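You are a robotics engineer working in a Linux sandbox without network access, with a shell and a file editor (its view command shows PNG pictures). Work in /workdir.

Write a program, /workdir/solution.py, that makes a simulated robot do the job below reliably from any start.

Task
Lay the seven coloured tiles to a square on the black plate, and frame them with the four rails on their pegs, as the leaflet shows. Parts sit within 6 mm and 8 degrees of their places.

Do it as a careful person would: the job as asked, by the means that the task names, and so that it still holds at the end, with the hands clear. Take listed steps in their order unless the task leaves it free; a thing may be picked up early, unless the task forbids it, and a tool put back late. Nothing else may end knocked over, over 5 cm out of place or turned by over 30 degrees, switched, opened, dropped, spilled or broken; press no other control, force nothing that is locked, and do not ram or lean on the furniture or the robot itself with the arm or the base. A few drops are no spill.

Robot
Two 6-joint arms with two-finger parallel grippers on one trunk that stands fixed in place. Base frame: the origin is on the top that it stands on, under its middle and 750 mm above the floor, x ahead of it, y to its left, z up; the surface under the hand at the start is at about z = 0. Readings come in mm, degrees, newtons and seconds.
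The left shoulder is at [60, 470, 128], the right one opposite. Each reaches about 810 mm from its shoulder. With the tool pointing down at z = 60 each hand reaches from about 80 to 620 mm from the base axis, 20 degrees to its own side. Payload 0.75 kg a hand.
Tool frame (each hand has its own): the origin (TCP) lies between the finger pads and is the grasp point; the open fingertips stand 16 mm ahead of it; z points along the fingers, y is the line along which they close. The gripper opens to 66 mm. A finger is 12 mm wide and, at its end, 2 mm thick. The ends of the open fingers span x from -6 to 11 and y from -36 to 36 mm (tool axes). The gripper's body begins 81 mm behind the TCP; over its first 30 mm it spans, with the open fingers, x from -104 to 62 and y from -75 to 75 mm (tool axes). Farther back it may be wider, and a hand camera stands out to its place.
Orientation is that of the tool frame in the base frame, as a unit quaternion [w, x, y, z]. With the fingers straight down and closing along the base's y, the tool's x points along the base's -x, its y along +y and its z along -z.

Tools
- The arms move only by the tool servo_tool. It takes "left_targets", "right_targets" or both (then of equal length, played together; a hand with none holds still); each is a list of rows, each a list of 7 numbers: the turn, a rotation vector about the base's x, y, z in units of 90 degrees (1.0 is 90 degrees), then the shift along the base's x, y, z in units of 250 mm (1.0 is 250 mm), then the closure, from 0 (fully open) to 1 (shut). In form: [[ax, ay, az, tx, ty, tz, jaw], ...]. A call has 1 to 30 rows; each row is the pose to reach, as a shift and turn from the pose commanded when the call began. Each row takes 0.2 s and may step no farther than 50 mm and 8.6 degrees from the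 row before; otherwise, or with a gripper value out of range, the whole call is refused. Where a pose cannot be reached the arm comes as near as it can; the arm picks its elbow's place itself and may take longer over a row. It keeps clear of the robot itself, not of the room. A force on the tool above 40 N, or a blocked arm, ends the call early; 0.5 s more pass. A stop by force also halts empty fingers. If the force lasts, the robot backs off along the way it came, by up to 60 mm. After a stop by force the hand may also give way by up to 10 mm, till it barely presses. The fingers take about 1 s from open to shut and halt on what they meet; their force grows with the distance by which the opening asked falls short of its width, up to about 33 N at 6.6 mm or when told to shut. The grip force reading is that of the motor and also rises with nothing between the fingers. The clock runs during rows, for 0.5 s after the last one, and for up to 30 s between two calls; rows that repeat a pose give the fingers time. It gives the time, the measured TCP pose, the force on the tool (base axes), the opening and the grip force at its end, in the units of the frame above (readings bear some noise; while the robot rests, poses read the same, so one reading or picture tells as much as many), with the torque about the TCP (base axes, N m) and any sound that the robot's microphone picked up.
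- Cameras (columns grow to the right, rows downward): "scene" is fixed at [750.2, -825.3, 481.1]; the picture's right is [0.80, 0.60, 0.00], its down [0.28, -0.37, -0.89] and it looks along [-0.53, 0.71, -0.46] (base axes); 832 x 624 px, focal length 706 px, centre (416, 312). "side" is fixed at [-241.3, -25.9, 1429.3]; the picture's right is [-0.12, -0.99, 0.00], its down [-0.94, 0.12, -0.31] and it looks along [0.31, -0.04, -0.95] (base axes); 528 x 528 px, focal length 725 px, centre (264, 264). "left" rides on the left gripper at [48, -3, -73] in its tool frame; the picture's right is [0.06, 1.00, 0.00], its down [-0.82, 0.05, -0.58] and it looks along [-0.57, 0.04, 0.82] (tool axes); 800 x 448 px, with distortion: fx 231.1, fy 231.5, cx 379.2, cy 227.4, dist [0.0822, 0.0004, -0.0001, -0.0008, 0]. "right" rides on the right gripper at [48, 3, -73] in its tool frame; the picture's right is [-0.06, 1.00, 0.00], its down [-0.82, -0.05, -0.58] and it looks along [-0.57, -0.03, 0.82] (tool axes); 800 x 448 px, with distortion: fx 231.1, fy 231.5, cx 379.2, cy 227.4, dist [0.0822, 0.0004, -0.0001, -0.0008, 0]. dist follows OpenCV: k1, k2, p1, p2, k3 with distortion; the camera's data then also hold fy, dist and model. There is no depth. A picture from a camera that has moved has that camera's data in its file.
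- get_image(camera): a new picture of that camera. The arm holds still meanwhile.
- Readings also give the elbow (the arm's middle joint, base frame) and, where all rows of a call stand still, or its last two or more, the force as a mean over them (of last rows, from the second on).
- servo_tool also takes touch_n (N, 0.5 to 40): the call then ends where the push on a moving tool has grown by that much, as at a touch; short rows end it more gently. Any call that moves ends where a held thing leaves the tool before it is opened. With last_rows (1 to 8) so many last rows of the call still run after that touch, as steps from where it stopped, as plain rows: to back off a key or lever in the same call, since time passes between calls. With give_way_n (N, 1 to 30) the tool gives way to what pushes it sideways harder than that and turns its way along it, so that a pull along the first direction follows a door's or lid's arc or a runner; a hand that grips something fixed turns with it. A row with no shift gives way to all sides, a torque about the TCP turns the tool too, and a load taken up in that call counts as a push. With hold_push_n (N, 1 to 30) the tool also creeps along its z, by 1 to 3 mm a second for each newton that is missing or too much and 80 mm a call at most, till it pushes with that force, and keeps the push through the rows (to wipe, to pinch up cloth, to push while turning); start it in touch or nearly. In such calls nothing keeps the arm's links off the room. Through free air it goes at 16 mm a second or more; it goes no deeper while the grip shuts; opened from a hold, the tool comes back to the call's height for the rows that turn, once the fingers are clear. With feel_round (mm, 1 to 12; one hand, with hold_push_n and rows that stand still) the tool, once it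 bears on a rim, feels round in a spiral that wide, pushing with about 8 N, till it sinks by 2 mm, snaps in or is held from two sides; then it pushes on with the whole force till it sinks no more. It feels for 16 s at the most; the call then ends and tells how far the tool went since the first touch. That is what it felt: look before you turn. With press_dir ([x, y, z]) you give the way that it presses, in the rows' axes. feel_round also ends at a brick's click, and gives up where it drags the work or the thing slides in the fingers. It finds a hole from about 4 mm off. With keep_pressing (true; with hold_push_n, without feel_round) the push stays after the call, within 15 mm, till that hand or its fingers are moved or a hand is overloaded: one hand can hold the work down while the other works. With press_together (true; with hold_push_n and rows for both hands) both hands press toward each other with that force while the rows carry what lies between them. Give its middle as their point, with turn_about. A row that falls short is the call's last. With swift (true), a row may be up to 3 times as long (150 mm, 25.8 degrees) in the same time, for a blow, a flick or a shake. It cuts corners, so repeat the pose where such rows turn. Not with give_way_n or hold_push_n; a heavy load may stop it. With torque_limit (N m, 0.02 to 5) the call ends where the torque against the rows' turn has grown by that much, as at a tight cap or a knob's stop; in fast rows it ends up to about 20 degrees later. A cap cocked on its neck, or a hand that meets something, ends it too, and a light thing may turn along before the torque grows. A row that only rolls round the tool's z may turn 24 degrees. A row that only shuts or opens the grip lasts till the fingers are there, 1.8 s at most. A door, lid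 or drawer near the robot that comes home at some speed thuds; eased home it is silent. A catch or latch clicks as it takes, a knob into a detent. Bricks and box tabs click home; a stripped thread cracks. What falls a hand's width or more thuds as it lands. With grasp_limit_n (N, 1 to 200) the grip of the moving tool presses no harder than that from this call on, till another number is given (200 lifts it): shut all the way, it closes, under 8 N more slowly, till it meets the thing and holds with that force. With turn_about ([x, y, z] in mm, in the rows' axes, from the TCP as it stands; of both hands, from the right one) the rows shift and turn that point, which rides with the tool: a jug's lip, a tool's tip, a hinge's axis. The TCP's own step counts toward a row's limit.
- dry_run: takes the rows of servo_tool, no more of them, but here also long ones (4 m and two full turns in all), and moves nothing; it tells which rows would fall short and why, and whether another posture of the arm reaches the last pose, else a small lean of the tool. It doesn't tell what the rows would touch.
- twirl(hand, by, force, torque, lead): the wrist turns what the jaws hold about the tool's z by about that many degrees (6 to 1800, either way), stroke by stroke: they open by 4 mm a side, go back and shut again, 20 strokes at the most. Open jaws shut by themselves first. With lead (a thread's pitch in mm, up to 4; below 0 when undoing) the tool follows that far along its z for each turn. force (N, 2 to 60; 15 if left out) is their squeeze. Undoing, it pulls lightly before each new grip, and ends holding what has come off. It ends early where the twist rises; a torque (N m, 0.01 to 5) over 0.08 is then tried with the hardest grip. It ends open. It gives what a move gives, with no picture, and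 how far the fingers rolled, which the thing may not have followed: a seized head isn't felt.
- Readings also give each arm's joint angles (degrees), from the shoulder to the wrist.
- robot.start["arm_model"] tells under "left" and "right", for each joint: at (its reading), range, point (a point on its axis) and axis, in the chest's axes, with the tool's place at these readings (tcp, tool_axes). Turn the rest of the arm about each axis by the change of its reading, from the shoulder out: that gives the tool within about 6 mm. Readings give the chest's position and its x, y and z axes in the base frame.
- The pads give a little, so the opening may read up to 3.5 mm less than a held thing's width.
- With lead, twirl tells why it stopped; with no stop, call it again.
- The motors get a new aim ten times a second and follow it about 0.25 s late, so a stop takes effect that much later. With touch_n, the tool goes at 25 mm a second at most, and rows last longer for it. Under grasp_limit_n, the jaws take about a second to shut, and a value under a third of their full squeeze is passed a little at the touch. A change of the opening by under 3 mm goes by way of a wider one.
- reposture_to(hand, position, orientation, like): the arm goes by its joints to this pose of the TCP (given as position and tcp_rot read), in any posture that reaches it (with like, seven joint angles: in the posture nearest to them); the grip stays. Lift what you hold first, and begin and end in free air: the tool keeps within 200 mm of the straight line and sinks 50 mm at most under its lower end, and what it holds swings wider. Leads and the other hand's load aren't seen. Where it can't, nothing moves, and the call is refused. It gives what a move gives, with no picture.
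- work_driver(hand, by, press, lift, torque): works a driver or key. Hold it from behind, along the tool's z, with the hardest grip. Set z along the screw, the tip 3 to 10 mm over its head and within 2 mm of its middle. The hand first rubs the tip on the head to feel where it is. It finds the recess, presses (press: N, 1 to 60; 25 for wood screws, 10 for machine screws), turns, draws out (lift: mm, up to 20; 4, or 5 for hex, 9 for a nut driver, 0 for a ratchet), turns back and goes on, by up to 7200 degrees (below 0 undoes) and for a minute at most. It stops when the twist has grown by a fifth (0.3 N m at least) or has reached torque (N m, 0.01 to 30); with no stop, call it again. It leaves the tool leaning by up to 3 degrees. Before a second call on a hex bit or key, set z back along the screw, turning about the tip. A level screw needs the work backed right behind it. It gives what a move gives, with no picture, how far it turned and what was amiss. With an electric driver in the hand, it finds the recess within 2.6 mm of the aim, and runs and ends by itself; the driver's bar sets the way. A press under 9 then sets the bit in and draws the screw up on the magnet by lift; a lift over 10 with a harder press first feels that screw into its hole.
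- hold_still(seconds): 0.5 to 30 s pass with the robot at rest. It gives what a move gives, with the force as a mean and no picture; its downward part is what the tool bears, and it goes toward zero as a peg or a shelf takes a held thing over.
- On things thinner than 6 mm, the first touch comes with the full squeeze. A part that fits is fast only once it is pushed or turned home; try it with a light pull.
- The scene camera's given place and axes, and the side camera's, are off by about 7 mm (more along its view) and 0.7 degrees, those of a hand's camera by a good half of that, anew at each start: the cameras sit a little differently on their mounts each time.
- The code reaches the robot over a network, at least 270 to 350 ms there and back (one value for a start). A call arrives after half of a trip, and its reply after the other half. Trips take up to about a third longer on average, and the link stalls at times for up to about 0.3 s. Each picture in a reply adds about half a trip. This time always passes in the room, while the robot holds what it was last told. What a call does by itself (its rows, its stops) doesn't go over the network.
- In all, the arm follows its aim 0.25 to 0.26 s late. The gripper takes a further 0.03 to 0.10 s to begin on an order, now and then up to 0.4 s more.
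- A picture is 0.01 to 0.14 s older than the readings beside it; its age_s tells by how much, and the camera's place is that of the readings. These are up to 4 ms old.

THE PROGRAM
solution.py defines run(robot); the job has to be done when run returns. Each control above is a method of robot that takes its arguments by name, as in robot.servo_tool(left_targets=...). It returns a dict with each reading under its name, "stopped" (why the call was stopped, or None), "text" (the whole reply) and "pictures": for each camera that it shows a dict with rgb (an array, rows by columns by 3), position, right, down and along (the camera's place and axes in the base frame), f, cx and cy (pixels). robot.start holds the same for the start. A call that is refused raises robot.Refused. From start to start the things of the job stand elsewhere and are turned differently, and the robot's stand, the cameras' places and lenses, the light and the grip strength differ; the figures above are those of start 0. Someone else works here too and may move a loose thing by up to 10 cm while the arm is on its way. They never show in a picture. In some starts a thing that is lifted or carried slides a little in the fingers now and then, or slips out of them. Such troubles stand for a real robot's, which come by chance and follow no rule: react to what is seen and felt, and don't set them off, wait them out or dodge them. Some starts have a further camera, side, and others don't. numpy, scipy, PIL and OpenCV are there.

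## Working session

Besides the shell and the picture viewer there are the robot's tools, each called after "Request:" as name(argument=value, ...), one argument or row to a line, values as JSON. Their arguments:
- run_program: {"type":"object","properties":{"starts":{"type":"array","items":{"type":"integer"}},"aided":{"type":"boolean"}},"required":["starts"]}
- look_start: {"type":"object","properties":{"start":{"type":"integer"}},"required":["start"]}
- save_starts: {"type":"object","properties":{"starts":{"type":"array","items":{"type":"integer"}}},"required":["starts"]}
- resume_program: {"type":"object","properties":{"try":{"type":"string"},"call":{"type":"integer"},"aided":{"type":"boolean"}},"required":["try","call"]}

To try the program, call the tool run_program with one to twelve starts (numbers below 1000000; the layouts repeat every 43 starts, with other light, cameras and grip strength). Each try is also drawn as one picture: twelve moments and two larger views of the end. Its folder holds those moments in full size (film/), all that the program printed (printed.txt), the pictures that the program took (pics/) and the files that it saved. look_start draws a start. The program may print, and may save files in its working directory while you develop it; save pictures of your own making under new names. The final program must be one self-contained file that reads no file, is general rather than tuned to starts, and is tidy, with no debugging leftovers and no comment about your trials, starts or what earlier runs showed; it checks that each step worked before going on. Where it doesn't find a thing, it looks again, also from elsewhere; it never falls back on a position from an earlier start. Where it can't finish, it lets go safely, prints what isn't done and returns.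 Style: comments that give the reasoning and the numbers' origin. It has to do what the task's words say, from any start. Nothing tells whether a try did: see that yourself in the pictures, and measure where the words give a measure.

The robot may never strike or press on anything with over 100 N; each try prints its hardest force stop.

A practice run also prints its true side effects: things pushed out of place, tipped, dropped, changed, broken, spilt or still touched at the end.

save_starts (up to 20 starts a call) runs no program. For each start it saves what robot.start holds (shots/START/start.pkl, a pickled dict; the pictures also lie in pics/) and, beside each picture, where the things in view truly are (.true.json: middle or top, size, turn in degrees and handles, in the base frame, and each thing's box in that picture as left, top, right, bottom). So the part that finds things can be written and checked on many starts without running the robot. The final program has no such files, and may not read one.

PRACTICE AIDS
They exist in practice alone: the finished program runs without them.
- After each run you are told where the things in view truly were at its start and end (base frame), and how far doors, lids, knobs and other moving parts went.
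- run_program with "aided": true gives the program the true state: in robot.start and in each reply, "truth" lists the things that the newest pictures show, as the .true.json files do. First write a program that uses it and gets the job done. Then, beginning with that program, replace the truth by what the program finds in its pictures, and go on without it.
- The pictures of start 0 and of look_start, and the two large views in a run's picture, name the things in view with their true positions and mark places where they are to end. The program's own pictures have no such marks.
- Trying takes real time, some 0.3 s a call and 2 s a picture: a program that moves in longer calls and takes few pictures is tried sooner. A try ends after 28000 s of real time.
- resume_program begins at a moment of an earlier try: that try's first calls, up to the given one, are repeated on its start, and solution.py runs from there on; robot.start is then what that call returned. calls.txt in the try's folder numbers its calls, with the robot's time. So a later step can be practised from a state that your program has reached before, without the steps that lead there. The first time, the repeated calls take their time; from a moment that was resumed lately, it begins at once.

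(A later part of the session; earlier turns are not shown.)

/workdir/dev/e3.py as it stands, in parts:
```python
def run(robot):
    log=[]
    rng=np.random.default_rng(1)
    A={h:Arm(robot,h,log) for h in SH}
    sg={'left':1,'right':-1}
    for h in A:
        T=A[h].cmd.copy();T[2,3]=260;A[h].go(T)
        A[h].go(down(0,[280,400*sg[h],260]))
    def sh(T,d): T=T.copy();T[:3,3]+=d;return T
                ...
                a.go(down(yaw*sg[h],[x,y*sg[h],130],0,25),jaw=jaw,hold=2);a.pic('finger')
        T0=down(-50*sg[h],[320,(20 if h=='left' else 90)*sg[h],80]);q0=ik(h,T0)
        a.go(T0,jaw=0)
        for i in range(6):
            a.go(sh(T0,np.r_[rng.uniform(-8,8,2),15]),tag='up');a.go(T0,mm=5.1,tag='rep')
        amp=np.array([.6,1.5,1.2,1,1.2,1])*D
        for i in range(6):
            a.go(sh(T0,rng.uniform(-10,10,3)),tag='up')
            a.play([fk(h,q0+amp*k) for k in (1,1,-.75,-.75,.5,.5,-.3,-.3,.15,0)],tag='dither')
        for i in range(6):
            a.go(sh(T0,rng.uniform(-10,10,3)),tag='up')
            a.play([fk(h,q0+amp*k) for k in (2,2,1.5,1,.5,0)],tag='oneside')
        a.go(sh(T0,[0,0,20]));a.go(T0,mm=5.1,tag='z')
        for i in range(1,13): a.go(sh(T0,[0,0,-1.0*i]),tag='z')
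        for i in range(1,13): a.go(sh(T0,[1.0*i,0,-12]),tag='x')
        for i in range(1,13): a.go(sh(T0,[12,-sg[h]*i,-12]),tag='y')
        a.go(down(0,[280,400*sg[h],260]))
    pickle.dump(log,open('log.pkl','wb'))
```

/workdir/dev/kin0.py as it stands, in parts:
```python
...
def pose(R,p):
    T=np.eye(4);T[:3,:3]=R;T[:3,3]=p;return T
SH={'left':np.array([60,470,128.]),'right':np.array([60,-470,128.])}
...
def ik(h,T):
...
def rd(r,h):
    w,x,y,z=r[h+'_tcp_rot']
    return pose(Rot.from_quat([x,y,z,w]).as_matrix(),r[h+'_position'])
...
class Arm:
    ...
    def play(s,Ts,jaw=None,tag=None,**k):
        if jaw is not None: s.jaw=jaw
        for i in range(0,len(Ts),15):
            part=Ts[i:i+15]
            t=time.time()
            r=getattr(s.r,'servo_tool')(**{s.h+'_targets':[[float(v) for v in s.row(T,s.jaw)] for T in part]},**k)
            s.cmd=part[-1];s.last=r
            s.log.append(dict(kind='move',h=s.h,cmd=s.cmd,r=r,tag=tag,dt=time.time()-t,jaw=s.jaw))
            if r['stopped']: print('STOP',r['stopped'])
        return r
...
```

Request:
run_program(
  starts=[3,9,8,17],
)

```text
start 3: the program crashed; ended at 81 s after 55 calls; force stops 0; side effects: none; picture: runs/009_start3/film.png
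truly, at the start (base frame, mm): frame rail middle [278.0, -239.0, 16.0], turned -100.0 degrees; frame rail middle [137.0, -206.0, 6.0], turned -176.0 degrees; frame rail middle [365.0, -210.0, 16.0], turned -90.0 degrees; frame rail middle [415.0, -210.0, 16.0], turned -90.0 degrees; large triangle tile middle [133.0, 272.0, 3.0], turned -59.0 degrees; large triangle tile middle [283.0, 300.0, 3.0], turned -25.0 degrees; small triangle tile middle [121.0, 0.0, 6.0], turned 127.0 degrees; small triangle tile middle [170.0, 257.0, 8.0], turned 31.0 degrees; parallelogram tile middle [155.0, -260.0, 3.0], turned -98.0 degrees; medium triangle tile middle [308.0, 177.0, 3.0], turned -94.0 degrees; square tile middle [89.0, 22.0, 3.0], turned -66.0 degrees; frame plate middle [280.0, 25.0, 11.0], turned -90.0 degrees; tangram leaflet middle [545.0, 10.0, 133.0], turned -90.0 degrees; turntable switch middle [399.0, -470.0, 27.0], turned to -12.0 degrees (shut -12.0, open 12.0); colour reader switch middle [285.0, -467.0, 33.0], turned to -12.0 degrees (shut -12.0, open 12.0); rail board middle [340.0, -210.0, 5.0], turned -90.0 degrees
truly, at the end (base frame, mm): frame rail middle [278.0, -239.0, 16.0], turned -100.0 degrees; frame rail middle [137.0, -206.0, 6.0], turned -176.0 degrees; frame rail middle [365.0, -210.0, 16.0], turned -90.0 degrees; frame rail middle [415.0, -210.0, 16.0], turned -90.0 degrees; large triangle tile middle [133.0, 272.0, 3.0], turned -59.0 degrees; large triangle tile middle [283.0, 300.0, 3.0], turned -25.0 degrees; small triangle tile middle [121.0, 0.0, 6.0], turned 127.0 degrees; small triangle tile middle [170.0, 257.0, 8.0], turned 31.0 degrees; parallelogram tile middle [155.0, -260.0, 3.0], turned -98.0 degrees; medium triangle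 tile middle [308.0, 177.0, 3.0], turned -94.0 degrees; square tile middle [89.0, 22.0, 3.0], turned -66.0 degrees; frame plate middle [280.0, 25.0, 11.0], turned -90.0 degrees; tangram leaflet middle [545.0, 10.0, 133.0], turned -90.0 degrees; colour reader switch middle [285.0, -467.0, 33.0], turned to -12.0 degrees (shut -12.0, open 12.0); rail board middle [340.0, -210.0, 5.0], turned -90.0 degrees; read button middle [216.0, -467.0, 34.0], slid to -0.0 (shut 0.0, open 3.0)
truly, parts that move: turntable switch turns from -12 (shut) to 12 (open) degrees: -12 at the start, -12 to -12 on the way, -12 at the end; colour reader switch turns from -12 (shut) to 12 (open) degrees: -12 at the start, -12 to -12 on the way, -12 at the end; read button slides from 0 (shut) to 3 (open) mm: -0 at the start, -0 to -0 on the way, -0 at the end
Traceback (most recent call last):
  File "solution.py", line 80, in run
    a.play([fk(h,q0+amp*k) for k in (2,2,1.5,1,.5,0)],tag='oneside')
    ~~~~~~^^^^^^^^^^^^^^^^^^^^^^^^^^^^^^^^^^^^^^^^^^^^^^^^^^^^^^^^^^
  File "solution.py", line 43, in play
    r=getattr(s.r,'servo_tool')(**{s.h+'_targets':[[float(v) for v in s.row(T,s.jaw)] for T in part]},**k)
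Refused: row 1 steps farther than a row can; nothing moved

start 9: the program crashed; ended at 81 s after 55 calls; force stops 0; side effects: none; picture: runs/009_start9/film.png
truly, at the start (base frame, mm): frame rail middle [84.0, -89.0, 6.0], turned -103.0 degrees; frame rail middle [227.0, -129.0, 14.0], turned 0.0 degrees; frame rail middle [345.0, -221.0, 16.0], turned 75.0 degrees; frame rail middle [397.0, -163.0, 16.0], turned 89.0 degrees; large triangle tile middle [129.0, 307.0, 3.0], turned 1.0 degrees; large triangle tile middle [443.0, 297.0, 3.0], turned -75.0 degrees; small triangle tile middle [166.0, -197.0, 3.0], turned -50.0 degrees; small triangle tile middle [259.0, 279.0, 3.0], turned 94.0 degrees; parallelogram tile middle [154.0, -263.0, 3.0], turned -89.0 degrees; medium triangle tile middle [302.0, 198.0, 3.0], turned -77.0 degrees; square tile middle [112.0, 29.0, 3.0], turned -172.0 degrees; frame plate middle [280.0, 25.0, 11.0], turned -90.0 degrees; tangram leaflet middle [545.0, 10.0, 133.0], turned -90.0 degrees; rail board middle [340.0, -210.0, 5.0], turned -90.0 degrees; colour reader middle [250.0, -425.0, 14.0], turned -90.0 degrees; colour reader switch middle [285.0, -467.0, 33.0], turned to -12.0 degrees (shut -12.0, open 12.0)
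truly, at the end (base frame, mm): frame rail middle [84.0, -89.0, 6.0], turned -103.0 degrees; frame rail middle [227.0, -129.0, 14.0], turned 0.0 degrees; frame rail middle [345.0, -221.0, 16.0], turned 75.0 degrees; frame rail middle [397.0, -163.0, 16.0], turned 89.0 degrees; large triangle tile middle [129.0, 307.0, 3.0], turned 1.0 degrees; large triangle tile middle [443.0, 297.0, 3.0], turned -75.0 degrees; small triangle tile middle [166.0, -197.0, 3.0], turned -50.0 degrees; small triangle tile middle [259.0, 279.0, 3.0], turned 94.0 degrees; parallelogram tile middle [154.0, -263.0, 3.0], turned -89.0 degrees; medium triangle tile middle [302.0, 198.0, 3.0], turned -77.0 degrees; square tile middle [112.0, 29.0, 3.0], turned -172.0 degrees; frame plate middle [280.0, 25.0, 11.0], turned -90.0 degrees; tangram leaflet middle [545.0, 10.0, 133.0], turned -90.0 degrees; rail board middle [340.0, -210.0, 5.0], turned -90.0 degrees; colour reader switch middle [285.0, -467.0, 33.0], turned to -12.0 degrees (shut -12.0, open 12.0); read button middle [216.0, -467.0, 34.0], slid to -0.0 (shut 0.0, open 3.0)
truly, parts that move: colour reader switch turns from -12 (shut) to 12 (open) degrees: -12 at the start, -12 to -12 on the way, -12 at the end; read button slides from 0 (shut) to 3 (open) mm: -0 at the start, -0 to -0 on the way, -0 at the end; turntable switch turns from -12 (shut) to 12 (open) degrees: -12 at the start, -12 to -12 on the way, -12 at the end
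Traceback (most recent call last):
  File "solution.py", line 80, in run
    a.play([fk(h,q0+amp*k) for k in (2,2,1.5,1,.5,0)],tag='oneside')
    ~~~~~~^^^^^^^^^^^^^^^^^^^^^^^^^^^^^^^^^^^^^^^^^^^^^^^^^^^^^^^^^^
  File "solution.py", line 43, in play
    r=getattr(s.r,'servo_tool')(**{s.h+'_targets':[[float(v) for v in s.row(T,s.jaw)] for T in part]},**k)
Refused: row 1 steps farther than a row can; nothing moved

start 8: the program crashed; ended at 78 s after 55 calls; force stops 0; side effects: none; picture: runs/009_start8/film.png
truly, at the start (base frame, mm): frame rail middle [265.0, -226.0, 16.0], turned -75.0 degrees; frame rail middle [315.0, -260.0, 16.0], turned -90.0 degrees; frame rail middle [365.0, -260.0, 16.0], turned -90.0 degrees; frame rail middle [415.0, -260.0, 16.0], turned -90.0 degrees; large triangle tile middle [70.0, 241.0, 3.0], turned -112.0 degrees; large triangle tile middle [330.0, 246.0, 3.0], turned -74.0 degrees; small triangle tile middle [123.0, -212.0, 3.0], turned 66.0 degrees; small triangle tile middle [372.0, 125.0, 3.0], turned -21.0 degrees; parallelogram tile middle [134.0, -326.0, 3.0], turned -133.0 degrees; medium triangle tile middle [332.0, 149.0, 3.0], turned -89.0 degrees; square tile middle [110.0, 136.0, 3.0], turned -74.0 degrees; frame plate middle [280.0, -25.0, 11.0], turned -90.0 degrees; tangram leaflet middle [555.0, -39.0, 133.0], turned -90.0 degrees; colour reader switch middle [285.0, -517.0, 33.0], turned to -12.0 degrees (shut -12.0, open 12.0); turntable switch middle [399.0, -520.0, 27.0], turned to -12.0 degrees (shut -12.0, open 12.0); colour reader middle [250.0, -475.0, 14.0], turned -90.0 degrees
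truly, at the end (base frame, mm): frame rail middle [265.0, -226.0, 16.0], turned -75.0 degrees; frame rail middle [315.0, -260.0, 16.0], turned -90.0 degrees; frame rail middle [365.0, -260.0, 16.0], turned -90.0 degrees; frame rail middle [415.0, -260.0, 16.0], turned -90.0 degrees; large triangle tile middle [70.0, 241.0, 3.0], turned -112.0 degrees; large triangle tile middle [330.0, 246.0, 3.0], turned -74.0 degrees; small triangle tile middle [123.0, -212.0, 3.0], turned 66.0 degrees; small triangle tile middle [372.0, 125.0, 3.0], turned -21.0 degrees; parallelogram tile middle [134.0, -326.0, 3.0], turned -133.0 degrees; medium triangle tile middle [332.0, 149.0, 3.0], turned -89.0 degrees; square tile middle [110.0, 136.0, 3.0], turned -74.0 degrees; frame plate middle [280.0, -25.0, 11.0], turned -90.0 degrees; tangram leaflet middle [555.0, -39.0, 133.0], turned -90.0 degrees; colour reader switch middle [285.0, -517.0, 33.0], turned to -12.0 degrees (shut -12.0, open 12.0); colour reader middle [250.0, -475.0, 14.0], turned -90.0 degrees; read button middle [216.0, -517.0, 34.0], slid to -0.0 (shut 0.0, open 3.0)
truly, parts that move: colour reader switch turns from -12 (shut) to 12 (open) degrees: -12 at the start, -12 to -12 on the way, -12 at the end; turntable switch turns from -12 (shut) to 12 (open) degrees: -12 at the start, -12 to -12 on the way, -12 at the end; read button slides from 0 (shut) to 3 (open) mm: -0 at the start, -0 to -0 on the way, -0 at the end
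Traceback (most recent call last):
  File "solution.py", line 80, in run
    a.play([fk(h,q0+amp*k) for k in (2,2,1.5,1,.5,0)],tag='oneside')
    ~~~~~~^^^^^^^^^^^^^^^^^^^^^^^^^^^^^^^^^^^^^^^^^^^^^^^^^^^^^^^^^^
  File "solution.py", line 43, in play
    r=getattr(s.r,'servo_tool')(**{s.h+'_targets':[[float(v) for v in s.row(T,s.jaw)] for T in part]},**k)
Refused: row 1 steps farther than a row can; nothing moved

start 17: the program crashed; ended at 74 s after 55 calls; force stops 0; side effects: none; picture: runs/009_start17/film.png
truly, at the start (base frame, mm): frame rail middle [292.0, -230.0, 16.0], turned -112.0 degrees; frame rail middle [79.0, -106.0, 6.0], turned 34.0 degrees; frame rail middle [386.0, -295.0, 16.0], turned 99.0 degrees; frame rail middle [465.0, -260.0, 16.0], turned -90.0 degrees; large triangle tile middle [128.0, 32.0, 3.0], turned -153.0 degrees; large triangle tile middle [435.0, 275.0, 3.0], turned -105.0 degrees; small triangle tile middle [204.0, -251.0, 3.0], turned 133.0 degrees; small triangle tile middle [224.0, 214.0, 3.0], turned 155.0 degrees; parallelogram tile middle [225.0, -342.0, 3.0], turned 102.0 degrees; medium triangle tile middle [382.0, 148.0, 3.0], turned -78.0 degrees; square tile middle [236.0, 123.0, 3.0], turned -126.0 degrees; wooden cube middle [425.0, 445.0, 15.0], turned -110.0 degrees; wooden cube middle [395.0, 515.0, 15.0], turned -55.0 degrees; wooden cube middle [470.0, 535.0, 15.0], turned -102.0 degrees; wooden cube middle [415.0, 375.0, 15.0], turned -78.0 degrees; wooden cube middle [500.0, 465.0, 15.0], turned -85.0 degrees
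truly, at the end (base frame, mm): frame rail middle [292.0, -230.0, 16.0], turned -112.0 degrees; frame rail middle [79.0, -106.0, 6.0], turned 34.0 degrees; frame rail middle [386.0, -295.0, 16.0], turned 99.0 degrees; frame rail middle [465.0, -260.0, 16.0], turned -90.0 degrees; large triangle tile middle [128.0, 32.0, 3.0], turned -153.0 degrees; large triangle tile middle [435.0, 275.0, 3.0], turned -105.0 degrees; small triangle tile middle [204.0, -251.0, 3.0], turned 133.0 degrees; small triangle tile middle [224.0, 214.0, 3.0], turned 155.0 degrees; parallelogram tile middle [225.0, -342.0, 3.0], turned 102.0 degrees; medium triangle tile middle [382.0, 148.0, 3.0], turned -78.0 degrees; square tile middle [236.0, 123.0, 3.0], turned -126.0 degrees; frame plate middle [330.0, -25.0, 11.0], turned -90.0 degrees; read button middle [266.0, -517.0, 34.0], slid to -0.0 (shut 0.0, open 3.0); colour reader middle [300.0, -475.0, 14.0], turned -90.0 degrees; colour reader switch middle [335.0, -517.0, 33.0], turned to -12.0 degrees (shut -12.0, open 12.0); tangram leaflet middle [607.0, -25.0, 133.0], turned -90.0 degrees
truly, parts that move: posting box lid turns from 0 (shut) to 105 (open) degrees: -0 at the start, -0 to -0 on the way, -0 at the end; colour reader switch turns from -12 (shut) to 12 (open) degrees: -12 at the start, -12 to -12 on the way, -12 at the end; read button slides from 0 (shut) to 3 (open) mm: -0 at the start, -0 to -0 on the way, -0 at the end; turntable switch turns from -12 (shut) to 12 (open) degrees: -12 at the start, -12 to -12 on the way, -12 at the end
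Traceback (most recent call last):
  File "solution.py", line 80, in run
    a.play([fk(h,q0+amp*k) for k in (2,2,1.5,1,.5,0)],tag='oneside')
    ~~~~~~^^^^^^^^^^^^^^^^^^^^^^^^^^^^^^^^^^^^^^^^^^^^^^^^^^^^^^^^^^
  File "solution.py", line 43, in play
    r=getattr(s.r,'servo_tool')(**{s.h+'_targets':[[float(v) for v in s.row(T,s.jaw)] for T in part]},**k)
Refused: row 1 steps farther than a row can; nothing moved
```

```bash
cd /workdir; cat > dev/a13.py <<'E'
from vis0 import *
np.set_printoptions(precision=1)
for s in (3,9,8,17):
  L=pickle.load(open(f'runs/009_start{s}/log.pkl','rb'))
  for h in SH:
    print('==',s,h)
    for tag in ('rep','dither','oneside'):
        E=[e for e in L if e['tag']==tag and e['h']==h];P=np.array([rd(e['r'],h)[:3,3]-e['cmd'][:3,3] for e in E]);Q=np.array([ik(h,rd(e['r'],h))-ik(h,e['cmd']) for e in E])/D
        print(tag,P.mean(0),P.std(0).round(2).tolist(),Q.mean(0),Q.std(0).round(2).tolist())
    if s in(3,8) and h=='left' or s==9 and h=='right':
      for tag in 'zxy':
        E=[e for e in L if e['tag']==tag and e['h']==h];P=np.array([rd(e['r'],h)[:3,3]-e['cmd'][:3,3] for e in E]);print(tag,P.T)
E
python3 dev/a13.py
```

```text
Traceback (most recent call last):
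  File "/workdir/dev/a13.py", line 4, in <module>
    L=pickle.load(open(f'runs/009_start{s}/log.pkl','rb'))
                  ~~~~^^^^^^^^^^^^^^^^^^^^^^^^^^^^^^^^^^^
FileNotFoundError: [Errno 2] No such file or directory: 'runs/009_start3/log.pkl'
```

```bash
cd /workdir; sed -i 's/(2,2,1.5,1,.5,0)/(.7,1.4,1.4,1,.5,0)/; s/(1,1,-.75,-.75,.5,.5,-.3,-.3,.15,0)/(.5,1,1,0,-.75,-.75,.5,.5,-.3,-.3,.15,0)/; s/^def run(robot):/def run(robot):\n    log=[]\n    try: main(robot,log)\n    finally: pickle.dump(log,open("log.pkl","wb"))\ndef main(robot,log):/' dev/e3.py; python3 - <<'E'
s=open('/workdir/dev/e3.py').read()
s=s.replace("def main(robot,log):\n    log=[]\n","def main(robot,log):\n").replace("    pickle.dump(log,open('log.pkl','wb'))\n","")
open('/workdir/dev/e3.py','w').write(s)
s=open('/workdir/dev/kin0.py').read()
s=s.replace("""        if jaw is not None: s.jaw=jaw
""","""        if jaw is not None: s.jaw=jaw
        A=s.cmd;U=[]
        for T in Ts:
            rv=Rot.from_matrix(T[:3,:3]@A[:3,:3].T).as_rotvec();d=T[:3,3]-A[:3,3]
            n=int(max(np.linalg.norm(rv)/D/8.3,np.linalg.norm(d)/48))+1
            U+=[pose(Rot.from_rotvec(rv*(i+1)/n).as_matrix()@A[:3,:3],A[:3,3]+d*(i+1)/n) for i in range(n)];A=T
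        Ts=U
""")
open('/workdir/dev/kin0.py','w').write(s)
E
cat dev/kin0.py dev/e3.py > solution.py; sed -i 's/009_start/010_start/; s/(3,9,8,17)/(3,9,8)/' dev/a13.py
```

```text
(no output)
```

Request:
run_program(
  starts=[3,9,8],
)

```text
start 3: the program ran to its end; ended at 283 s after 204 calls; force stops 0; side effects: none; picture: runs/010_start3/film.png
truly, at the start (base frame, mm): frame rail middle [278.0, -239.0, 16.0], turned -100.0 degrees; frame rail middle [137.0, -206.0, 6.0], turned -176.0 degrees; frame rail middle [365.0, -210.0, 16.0], turned -90.0 degrees; frame rail middle [415.0, -210.0, 16.0], turned -90.0 degrees; large triangle tile middle [133.0, 272.0, 3.0], turned -59.0 degrees; large triangle tile middle [283.0, 300.0, 3.0], turned -25.0 degrees; small triangle tile middle [121.0, 0.0, 6.0], turned 127.0 degrees; small triangle tile middle [170.0, 257.0, 8.0], turned 31.0 degrees; parallelogram tile middle [155.0, -260.0, 3.0], turned -98.0 degrees; medium triangle tile middle [308.0, 177.0, 3.0], turned -94.0 degrees; square tile middle [89.0, 22.0, 3.0], turned -66.0 degrees; frame plate middle [280.0, 25.0, 11.0], turned -90.0 degrees; tangram leaflet middle [545.0, 10.0, 133.0], turned -90.0 degrees; turntable switch middle [399.0, -470.0, 27.0], turned to -12.0 degrees (shut -12.0, open 12.0); colour reader switch middle [285.0, -467.0, 33.0], turned to -12.0 degrees (shut -12.0, open 12.0); rail board middle [340.0, -210.0, 5.0], turned -90.0 degrees
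truly, at the end (base frame, mm): frame rail middle [278.0, -239.0, 16.0], turned -100.0 degrees; frame rail middle [137.0, -206.0, 6.0], turned -176.0 degrees; frame rail middle [365.0, -210.0, 16.0], turned -90.0 degrees; frame rail middle [415.0, -210.0, 16.0], turned -90.0 degrees; large triangle tile middle [133.0, 272.0, 3.0], turned -59.0 degrees; large triangle tile middle [283.0, 300.0, 3.0], turned -25.0 degrees; small triangle tile middle [121.0, 0.0, 6.0], turned 127.0 degrees; small triangle tile middle [170.0, 257.0, 8.0], turned 31.0 degrees; parallelogram tile middle [155.0, -260.0, 3.0], turned -98.0 degrees; medium triangle tile middle [308.0, 177.0, 3.0], turned -94.0 degrees; square tile middle [89.0, 22.0, 3.0], turned -66.0 degrees; colour reader switch middle [285.0, -467.0, 33.0], turned to -12.0 degrees (shut -12.0, open 12.0); read button middle [216.0, -467.0, 34.0], slid to -0.0 (shut 0.0, open 3.0); colour reader middle [250.0, -425.0, 14.0], turned -90.0 degrees; wooden cube middle [365.0, 425.0, 15.0], turned -78.0 degrees; tangram tray middle [225.0, 475.0, 5.0], turned -90.0 degrees
truly, parts that move: turntable switch turns from -12 (shut) to 12 (open) degrees: -12 at the start, -12 to -12 on the way, -12 at the end; colour reader switch turns from -12 (shut) to 12 (open) degrees: -12 at the start, -12 to -12 on the way, -12 at the end; read button slides from 0 (shut) to 3 (open) mm: -0 at the start, -0 to -0 on the way, -0 at the end

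start 9: the program ran to its end; ended at 282 s after 204 calls; force stops 0; side effects: none; picture: runs/010_start9/film.png
truly, at the start (base frame, mm): frame rail middle [84.0, -89.0, 6.0], turned -103.0 degrees; frame rail middle [227.0, -129.0, 14.0], turned 0.0 degrees; frame rail middle [345.0, -221.0, 16.0], turned 75.0 degrees; frame rail middle [397.0, -163.0, 16.0], turned 89.0 degrees; large triangle tile middle [129.0, 307.0, 3.0], turned 1.0 degrees; large triangle tile middle [443.0, 297.0, 3.0], turned -75.0 degrees; small triangle tile middle [166.0, -197.0, 3.0], turned -50.0 degrees; small triangle tile middle [259.0, 279.0, 3.0], turned 94.0 degrees; parallelogram tile middle [154.0, -263.0, 3.0], turned -89.0 degrees; medium triangle tile middle [302.0, 198.0, 3.0], turned -77.0 degrees; square tile middle [112.0, 29.0, 3.0], turned -172.0 degrees; frame plate middle [280.0, 25.0, 11.0], turned -90.0 degrees; tangram leaflet middle [545.0, 10.0, 133.0], turned -90.0 degrees; rail board middle [340.0, -210.0, 5.0], turned -90.0 degrees; colour reader middle [250.0, -425.0, 14.0], turned -90.0 degrees; colour reader switch middle [285.0, -467.0, 33.0], turned to -12.0 degrees (shut -12.0, open 12.0)
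truly, at the end (base frame, mm): frame rail middle [84.0, -89.0, 6.0], turned -103.0 degrees; frame rail middle [227.0, -129.0, 14.0], turned 0.0 degrees; frame rail middle [345.0, -221.0, 16.0], turned 75.0 degrees; frame rail middle [397.0, -163.0, 16.0], turned 89.0 degrees; large triangle tile middle [129.0, 307.0, 3.0], turned 1.0 degrees; large triangle tile middle [443.0, 297.0, 3.0], turned -75.0 degrees; small triangle tile middle [166.0, -197.0, 3.0], turned -50.0 degrees; small triangle tile middle [259.0, 279.0, 3.0], turned 94.0 degrees; parallelogram tile middle [154.0, -263.0, 3.0], turned -89.0 degrees; medium triangle tile middle [302.0, 198.0, 3.0], turned -77.0 degrees; square tile middle [112.0, 29.0, 3.0], turned -172.0 degrees; colour reader switch middle [285.0, -467.0, 33.0], turned to -12.0 degrees (shut -12.0, open 12.0); read button middle [216.0, -467.0, 34.0], slid to -0.0 (shut 0.0, open 3.0); colour reader middle [250.0, -425.0, 14.0], turned -90.0 degrees; wooden cube middle [365.0, 425.0, 15.0], turned -78.0 degrees; turntable switch middle [399.0, -470.0, 27.0], turned to -12.0 degrees (shut -12.0, open 12.0)
truly, parts that move: colour reader switch turns from -12 (shut) to 12 (open) degrees: -12 at the start, -12 to -12 on the way, -12 at the end; read button slides from 0 (shut) to 3 (open) mm: -0 at the start, -0 to -0 on the way, -0 at the end; turntable switch turns from -12 (shut) to 12 (open) degrees: -12 at the start, -12 to -12 on the way, -12 at the end

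start 8: the program ran to its end; ended at 275 s after 204 calls; force stops 0; side effects: none; picture: runs/010_start8/film.png
truly, at the start (base frame, mm): frame rail middle [265.0, -226.0, 16.0], turned -75.0 degrees; frame rail middle [315.0, -260.0, 16.0], turned -90.0 degrees; frame rail middle [365.0, -260.0, 16.0], turned -90.0 degrees; frame rail middle [415.0, -260.0, 16.0], turned -90.0 degrees; large triangle tile middle [70.0, 241.0, 3.0], turned -112.0 degrees; large triangle tile middle [330.0, 246.0, 3.0], turned -74.0 degrees; small triangle tile middle [123.0, -212.0, 3.0], turned 66.0 degrees; small triangle tile middle [372.0, 125.0, 3.0], turned -21.0 degrees; parallelogram tile middle [134.0, -326.0, 3.0], turned -133.0 degrees; medium triangle tile middle [332.0, 149.0, 3.0], turned -89.0 degrees; square tile middle [110.0, 136.0, 3.0], turned -74.0 degrees; frame plate middle [280.0, -25.0, 11.0], turned -90.0 degrees; tangram leaflet middle [555.0, -39.0, 133.0], turned -90.0 degrees; colour reader switch middle [285.0, -517.0, 33.0], turned to -12.0 degrees (shut -12.0, open 12.0); turntable switch middle [399.0, -520.0, 27.0], turned to -12.0 degrees (shut -12.0, open 12.0); colour reader middle [250.0, -475.0, 14.0], turned -90.0 degrees
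truly, at the end (base frame, mm): frame rail middle [265.0, -226.0, 16.0], turned -75.0 degrees; frame rail middle [315.0, -260.0, 16.0], turned -90.0 degrees; frame rail middle [365.0, -260.0, 16.0], turned -90.0 degrees; frame rail middle [415.0, -260.0, 16.0], turned -90.0 degrees; large triangle tile middle [70.0, 241.0, 3.0], turned -112.0 degrees; large triangle tile middle [330.0, 246.0, 3.0], turned -74.0 degrees; small triangle tile middle [123.0, -212.0, 3.0], turned 66.0 degrees; small triangle tile middle [372.0, 125.0, 3.0], turned -21.0 degrees; parallelogram tile middle [134.0, -326.0, 3.0], turned -133.0 degrees; medium triangle tile middle [332.0, 149.0, 3.0], turned -89.0 degrees; square tile middle [110.0, 136.0, 3.0], turned -74.0 degrees; wooden cube middle [365.0, 375.0, 15.0], turned -78.0 degrees; tangram tray middle [225.0, 425.0, 5.0], turned -90.0 degrees; wooden cube middle [375.0, 445.0, 15.0], turned -110.0 degrees; colour reader switch middle [285.0, -517.0, 33.0], turned to -12.0 degrees (shut -12.0, open 12.0); wooden cube middle [345.0, 515.0, 15.0], turned -55.0 degrees
truly, parts that move: colour reader switch turns from -12 (shut) to 12 (open) degrees: -12 at the start, -12 to -12 on the way, -12 at the end; turntable switch turns from -12 (shut) to 12 (open) degrees: -12 at the start, -12 to -12 on the way, -12 at the end; read button slides from 0 (shut) to 3 (open) mm: -0 at the start, -0 to -0 on the way, -0 at the end
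```

```bash
cd /workdir; python3 dev/a13.py
```

```text
== 3 left
rep [-1.4  4.1 -9.4] [1.43, 1.39, 3.52] [ 0.5 -0.2  2.2 -1.1 -1.6  0.7] [0.17, 0.42, 0.31, 0.05, 0.18, 0.13]
dither [ -2.2   3.7 -12.2] [1.1, 0.44, 1.37] [ 0.4  0.2  2.1 -1.1 -1.6  0.7] [0.11, 0.15, 0.2, 0.05, 0.08, 0.13]
oneside [ -2.5   8.  -23.9] [0.39, 0.85, 1.03] [ 0.6  1.2  2.5 -1.1 -1.4  0.8] [0.08, 0.17, 0.19, 0.08, 0.24, 0.04]
z [[ -0.8  -0.7  -0.6  -0.9  -0.7  -0.8  -0.9  -0.9  -0.7  -1.1  -1.1  -0.9  -0.8]
 [  3.6   3.5   3.2   3.8   3.5   3.5   3.8   3.7   3.3   3.5   3.6   3.2   3.3]
 [-11.5 -10.7  -9.8 -10.5  -9.7  -8.9  -9.8  -9.   -8.1  -8.7  -7.9  -7.1  -7.3]]
x [[ -1.9  -2.9  -4.   -4.6  -4.7  -4.1  -4.7  -4.6  -5.5  -3.9  -3.8  -3.8]
 [  3.4   3.5   3.6   3.7   3.4   4.    4.1   3.9   3.8   4.3   4.3   4.6]
 [ -7.5  -7.7  -8.   -8.   -8.9  -8.7  -9.1  -9.3  -9.2 -10.   -9.   -9.3]]
y [[-3.1 -2.8 -1.8 -1.3 -0.9 -0.9 -0.1 -0.4 -0.8 -0.7 -0.4 -0.7]
 [ 4.3  4.9  4.4  4.5  4.5  5.4  5.3  5.8  6.2  5.3  5.   5.5]
 [-9.1 -9.1 -9.2 -8.8 -8.6 -8.9 -9.1 -9.3 -9.5 -9.7 -9.  -9.2]]
== 3 right
rep [-1.6 -1.6  0.5] [1.4, 1.21, 1.19] [-0.  -0.4  0.5  0.2 -0.1 -0.4] [0.11, 0.23, 0.34, 0.06, 0.07, 0.13]
dither [-3.3 -2.8 -4.7] [0.94, 0.39, 0.89] [-0.  -0.   1.   0.4 -0.3 -0.2] [0.09, 0.12, 0.22, 0.03, 0.17, 0.14]
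oneside [ -5.4  -4.1 -12.7] [0.62, 0.45, 0.59] [ 0.1  0.9  1.1  0.4 -0.1 -0. ] [0.07, 0.08, 0.13, 0.08, 0.12, 0.11]
== 9 left
rep [-1.   2.2  1.3] [1.19, 1.49, 4.69] [ 0.4 -0.2  0.1 -0.9  0.6  0.4] [0.11, 0.51, 0.41, 0.04, 0.15, 0.14]
dither [-2.1  3.2 -2.2] [0.6, 1.06, 2.8] [ 0.3 -0.1  0.6 -0.9  0.3  0.5] [0.07, 0.21, 0.43, 0.06, 0.3, 0.13]
oneside [ -1.7   6.9 -12.6] [0.7, 0.6, 1.09] [ 0.6  0.9  0.9 -0.9  0.5  0.7] [0.08, 0.2, 0.3, 0.12, 0.14, 0.11]
== 9 right
rep [-2.6 -2.3 -1. ] [1.36, 1.48, 1.54] [-0.2 -0.3  0.7  0.7 -0.  -0.4] [0.1, 0.23, 0.4, 0.05, 0.18, 0.09]
dither [-2.9 -3.9 -4.9] [1.59, 0.63, 2.04] [-0.3 -0.1  1.1  0.7 -0.3 -0.5] [0.14, 0.17, 0.4, 0.1, 0.34, 0.15]
oneside [ -5.3  -5.9 -13.8] [1.04, 0.68, 0.82] [-0.2  1.   1.2  0.8  0.2 -0.4] [0.16, 0.07, 0.26, 0.16, 0.21, 0.27]
z [[-2.  -2.3 -2.3 -2.4 -2.3 -2.3 -2.3 -2.1 -2.2 -1.9 -1.8 -1.9 -1.4]
 [-2.  -2.4 -2.6 -2.6 -2.5 -2.7 -2.7 -2.3 -2.5 -2.1 -2.1 -2.3 -1.9]
 [-1.2 -1.3 -0.8 -0.5  0.3  0.8  0.8  1.5  2.5  2.9  2.   2.2  1.6]]
x [[-2.5 -3.8 -4.2 -4.4 -5.3 -4.3 -3.9 -4.8 -4.1 -4.2 -4.2 -4.5]
 [-2.  -2.5 -2.9 -3.6 -3.5 -3.7 -3.  -2.8 -2.7 -3.3 -2.9 -2.4]
 [ 1.2  0.2 -0.4 -1.8 -1.7 -2.2 -2.  -1.9 -0.9 -1.1 -1.5 -1.7]]
y [[-4.4 -3.4 -3.3 -2.4 -2.  -2.  -1.9 -1.5 -1.8 -2.3 -2.2 -1.7]
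 [-3.3 -3.3 -4.2 -4.  -4.1 -5.  -5.  -5.  -5.  -4.8 -5.7 -5.2]
 [-2.  -1.3 -1.6 -1.2 -1.6 -1.9 -2.4 -1.7 -1.4 -2.1 -2.1 -1.4]]
== 8 left
rep [ -1.4   5.  -28. ] [1.43, 1.92, 3.08] [ 0.6  0.6  4.5 -1.2 -4.8  0.8] [0.18, 0.34, 0.42, 0.05, 0.07, 0.15]
dither [ -2.8   5.  -33.1] [0.38, 0.68, 0.6] [ 0.5  1.1  4.6 -1.4 -4.9  0.9] [0.07, 0.12, 0.19, 0.11, 0.08, 0.11]
oneside [ -2.8   9.4 -43.9] [0.29, 0.31, 0.36] [ 0.7  2.2  4.8 -1.2 -4.5  1. ] [0.05, 0.09, 0.11, 0.05, 0.11, 0.09]
z [[ -0.4  -0.3  -0.2  -0.4  -1.   -0.5  -0.6  -0.6  -0.6  -0.2  -0.2  -0.5  -0.6]
 [  4.7   4.6   4.3   4.3   4.7   4.3   4.3   4.    3.8   3.4   3.2   3.8   3.9]
 [-29.5 -28.7 -27.9 -27.7 -27.7 -27.1 -26.4 -26.5 -25.8 -24.9 -24.7 -25.4 -24.7]]
x [[ -1.7  -2.8  -3.8  -3.8  -4.6  -4.3  -4.3  -4.3  -4.4  -4.5  -4.6  -4.1]
 [  4.    4.2   4.4   4.5   4.4   4.4   4.6   4.6   4.4   4.3   4.3   4.3]
 [-25.  -26.5 -27.3 -28.  -28.  -28.1 -27.8 -28.4 -28.1 -28.5 -27.8 -28.2]]
y [[ -3.8  -3.6  -3.1  -2.3  -1.8  -1.6  -1.2  -1.1  -1.5  -0.9  -1.5  -0.9]
 [  4.8   5.4   5.6   5.5   5.7   6.2   6.4   6.7   6.1   6.1   6.1   6.1]
 [-27.8 -28.4 -28.5 -28.3 -28.3 -27.8 -28.5 -28.1 -28.3 -28.7 -28.7 -28.6]]
== 8 right
rep [-2.2 -1.2 -1.1] [1.19, 1.33, 2.09] [ 0.1 -0.2  0.5  0.  -0.1  0.1] [0.13, 0.25, 0.28, 0.02, 0.1, 0.13]
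dither [-2.  -2.6 -4.9] [0.8, 0.82, 0.97] [ 0.1  0.1  0.9 -0.1 -0.4  0.1] [0.05, 0.1, 0.21, 0.13, 0.07, 0.16]
oneside [ -5.9  -4.6 -14.4] [0.55, 0.32, 0.19] [ 0.2  1.1  1.2  0.1 -0.1  0.2] [0.04, 0.09, 0.12, 0.06, 0.11, 0.06]
```

```bash
cd /workdir && ls -la . dev runs | head -120 && cat dev/kin0.py dev/vis0.py
```

```text
.:
total 48
drwxr-xr-x  8 agent agent 4096 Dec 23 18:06 .
drwxr-xr-x 22 root  root  4096 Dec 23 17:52 ..
drwxr-xr-x  2 agent agent 4096 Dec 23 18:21 dev
drwxr-xr-x  2 agent agent 4096 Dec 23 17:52 pics
drwxr-xr-x 18 agent agent 4096 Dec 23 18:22 runs
-rw-r--r--  1 agent agent  825 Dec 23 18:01 sheet.py
drwxr-xr-x 50 agent agent 4096 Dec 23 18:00 shots
-rw-r--r--  1 agent agent 4539 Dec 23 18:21 solution.py
drwxr-xr-x  3 agent agent 4096 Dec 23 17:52 start0
-rw-r--r--  1 agent agent  583 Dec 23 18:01 tab.py
drwxr-xr-x  2 agent agent 4096 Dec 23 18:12 v

dev:
total 287316
drwxr-xr-x 2 agent agent      4096 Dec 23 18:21 .
drwxr-xr-x 8 agent agent      4096 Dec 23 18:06 ..
-rw-r--r-- 1 agent agent       715 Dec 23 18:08 a1.py
-rw-r--r-- 1 agent agent      1010 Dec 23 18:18 a10.py
-rw-r--r-- 1 agent agent      1313 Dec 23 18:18 a11.py
-rw-r--r-- 1 agent agent      1186 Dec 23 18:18 a12.py
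-rw-r--r-- 1 agent agent       683 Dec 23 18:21 a13.py
-rw-r--r-- 1 agent agent       502 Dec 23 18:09 a2.py
-rw-r--r-- 1 agent agent       819 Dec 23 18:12 a3.py
-rw-r--r-- 1 agent agent       787 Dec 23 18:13 a4.py
-rw-r--r-- 1 agent agent      1026 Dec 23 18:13 a5.py
-rw-r--r-- 1 agent agent      3109 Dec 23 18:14 a6.py
-rw-r--r-- 1 agent agent      4121 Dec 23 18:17 a7.py
-rw-r--r-- 1 agent agent      1401 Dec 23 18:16 a8.py
-rw-r--r-- 1 agent agent      2286 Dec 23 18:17 a9.py
-rw-r--r-- 1 agent agent       512 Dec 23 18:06 e1.py
-rw-r--r-- 1 agent agent      1382 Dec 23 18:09 e2.py
-rw-r--r-- 1 agent agent      1511 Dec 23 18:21 e3.py
-rw-r--r-- 1 agent agent  45169203 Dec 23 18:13 fg.pkl
-rw-r--r-- 1 agent agent      3028 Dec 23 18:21 kin0.py
-rw-r--r-- 1 agent agent 182607414 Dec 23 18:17 pl.pkl
-rw-r--r-- 1 agent agent  66346474 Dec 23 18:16 pl2.pkl
-rw-r--r-- 1 agent agent      1386 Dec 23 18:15 vis0.py

runs:
total 72
drwxr-xr-x 18 agent agent 4096 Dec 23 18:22 .
drwxr-xr-x  8 agent agent 4096 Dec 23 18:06 ..
drwxr-xr-x  3 agent agent 4096 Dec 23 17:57 002_start1
drwxr-xr-x  4 agent agent 4096 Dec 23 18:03 005_start0
drwxr-xr-x  4 agent agent 4096 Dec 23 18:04 006_start0
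drwxr-xr-x  4 agent agent 4096 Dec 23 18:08 007_start0
drwxr-xr-x  4 agent agent 4096 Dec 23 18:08 007_start4
drwxr-xr-x  4 agent agent 4096 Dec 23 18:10 008_start2
drwxr-xr-x  4 agent agent 4096 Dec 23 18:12 008_start3
drwxr-xr-x  4 agent agent 4096 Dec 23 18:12 008_start8
drwxr-xr-x  4 agent agent 4096 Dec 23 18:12 008_start9
drwxr-xr-x  4 agent agent 4096 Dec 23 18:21 009_start17
drwxr-xr-x  4 agent agent 4096 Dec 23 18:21 009_start3
drwxr-xr-x  4 agent agent 4096 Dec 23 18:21 009_start8
drwxr-xr-x  4 agent agent 4096 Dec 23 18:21 009_start9
drwxr-xr-x  4 agent agent 4096 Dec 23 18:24 010_start3
drwxr-xr-x  4 agent agent 4096 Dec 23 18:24 010_start8
drwxr-xr-x  4 agent agent 4096 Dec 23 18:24 010_start9
import time, pickle, numpy as np
from scipy.spatial.transform import Rotation as Rot
D=np.pi/180
def Rz(a): c,s=np.cos(a),np.sin(a); return np.array([[c,-s,0],[s,c,0],[0,0,1.]])
def Ry(a): c,s=np.cos(a),np.sin(a); return np.array([[c,0,s],[0,1,0],[-s,0,c]])
def Rx(a): c,s=np.cos(a),np.sin(a); return np.array([[1,0,0],[0,c,-s],[0,s,c]])
def pose(R,p):
    T=np.eye(4);T[:3,:3]=R;T[:3,3]=p;return T
SH={'left':np.array([60,470,128.]),'right':np.array([60,-470,128.])}
UP=np.array([59.55,0,300.]);FORE=300.;HAND=199.7
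def fk(h,q):
    R=Rz(q[0])@Ry(q[1]);p=SH[h]+R@UP
    R=R@Ry(q[2]);p=p+R[:,2]*FORE
    R=R@Rz(q[3])@Ry(q[4])@Rz(q[5])
    return pose(R,p+R[:,2]*HAND)
def ik(h,T):
    w=T[:3,3]-T[:3,2]*HAND-SH[h]
    a=np.arctan2(w[1],w[0]);r=np.hypot(w[0],w[1]);d=np.hypot(r,w[2]);L=np.linalg.norm(UP);b=np.arctan2(UP[0],UP[2])
    c=(d*d-L*L-FORE**2)/(2*L*FORE)
    if c>1: return None
    e=np.arccos(c)
    s=np.arctan2(r,w[2])-np.arctan2(FORE*np.sin(e),L+FORE*c)
    q2=s-b;q3=e+b
    M=(Rz(a)@Ry(q2+q3)).T@T[:3,:3]
    return np.array([a,q2,q3,np.arctan2(M[1,2],M[0,2]),np.arccos(M[2,2]),np.arctan2(M[2,1],-M[2,0])])
def rd(r,h):
    w,x,y,z=r[h+'_tcp_rot']
    return pose(Rot.from_quat([x,y,z,w]).as_matrix(),r[h+'_position'])
def rq(r,h):
    q=np.array(r[h+'_joint angles'])[[0,1,3,4,5,6]]*D
    return q*([-1,1,1,-1,1,-1] if h=='left' else 1)
def down(yaw,p,tx=0,ty=0): return pose(Rz(yaw*D)@Ry(np.pi)@Rx(tx*D)@Ry(ty*D),p)
class Arm:
    def __init__(s,robot,h,log):
        s.r=robot;s.h=h;s.cmd=rd(robot.start,h);s.jaw=0;s.log=log
    def row(s,T,jaw):
        return list(Rot.from_matrix(T[:3,:3]@s.cmd[:3,:3].T).as_rotvec()/(np.pi/2))+list((T[:3,3]-s.cmd[:3,3])/250)+[jaw]
    def play(s,Ts,jaw=None,tag=None,**k):
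        if jaw is not None: s.jaw=jaw
        A=s.cmd;U=[]
        for T in Ts:
            rv=Rot.from_matrix(T[:3,:3]@A[:3,:3].T).as_rotvec();d=T[:3,3]-A[:3,3]
            n=int(max(np.linalg.norm(rv)/D/8.3,np.linalg.norm(d)/48))+1
            U+=[pose(Rot.from_rotvec(rv*(i+1)/n).as_matrix()@A[:3,:3],A[:3,3]+d*(i+1)/n) for i in range(n)];A=T
        Ts=U
        for i in range(0,len(Ts),15):
            part=Ts[i:i+15]
            t=time.time()
            r=getattr(s.r,'servo_tool')(**{s.h+'_targets':[[float(v) for v in s.row(T,s.jaw)] for T in part]},**k)
            s.cmd=part[-1];s.last=r
            s.log.append(dict(kind='move',h=s.h,cmd=s.cmd,r=r,tag=tag,dt=time.time()-t,jaw=s.jaw))
            if r['stopped']: print('STOP',r['stopped'])
        return r
    def go(s,T,jaw=None,hold=0,mm=40,**k):
        rv=Rot.from_matrix(T[:3,:3]@s.cmd[:3,:3].T).as_rotvec();d=T[:3,3]-s.cmd[:3,3]
        n=int(max(np.linalg.norm(rv)/D/8,np.linalg.norm(d)/mm))+1
        Ts=[pose(Rot.from_rotvec(rv*(i+1)/n).as_matrix()@s.cmd[:3,:3],s.cmd[:3,3]+d*(i+1)/n) for i in range(n)]
        return s.play(Ts+[T]*hold,jaw,**k)
    def pic(s,tag=None,cam=None):
        r=s.r.get_image(camera=cam or s.h)
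        s.log.append(dict(kind='pic',h=s.h,r=r,tag=tag,last=s.last,cmd=s.cmd))
        return r
import sys; sys.path.insert(0,'dev')
from kin0 import *
import cv2
from scipy.optimize import least_squares
np.set_printoptions(precision=2,suppress=True,linewidth=200)
inv=np.linalg.inv
def tw(x): return pose(Rot.from_rotvec(np.asarray(x[3:])*D).as_matrix(),x[:3])
def lg(T): return np.r_[T[:3,3],Rot.from_matrix(T[:3,:3]).as_rotvec()/D]
def ap(T,P): return P@T[:3,:3].T+T[:3,3]
def mount(h):
    s=1 if h=='left' else -1
    z=np.array([-0.5735,0.0345*s,0.8185]);z/=np.linalg.norm(z);x=np.array([0.06*s,0.998,0]);x-=z*(x@z);x/=np.linalg.norm(x)
    return pose(np.array([x,np.cross(z,x),z]).T,[47.5,-3*s,-72.7])
class Shot:
    def __init__(s,p):
        s.p=p;s.rgb=p['rgb'].astype(np.float32);s.k=p['dist']
        u,_,v=np.linalg.svd(np.array([p['right'],p['down'],p['along']]).T)
        s.C=pose(u@v,p['position'])
    def px(s,P):
        z=np.maximum(P[...,2],1);x=P[...,0]/z;y=P[...,1]/z;r=x*x+y*y;k=s.k;g=1+r*(k[0]+r*k[1])
        return np.stack([s.p['f']*(x*g+2*k[2]*x*y+k[3]*(r+2*x*x))+s.p['cx'],s.p['fy']*(y*g+k[2]*(r+2*y*y)+2*k[3]*x*y)+s.p['cy']],-1)
    def at(s,uv):
        uv=uv.astype(np.float32);return cv2.remap(s.rgb,uv[...,0],uv[...,1],cv2.INTER_LINEAR,borderMode=cv2.BORDER_REPLICATE)
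    def free(s,uv,gap):
        u,v=uv[...,0],uv[...,1];d=np.abs(u-382)-gap*1.12
        return (u>4)&(u<795)&(v>4)&(v<440)&((v<165+0.2*np.clip(d,0,150))|(d<-12+0.0*(v-200)))
```

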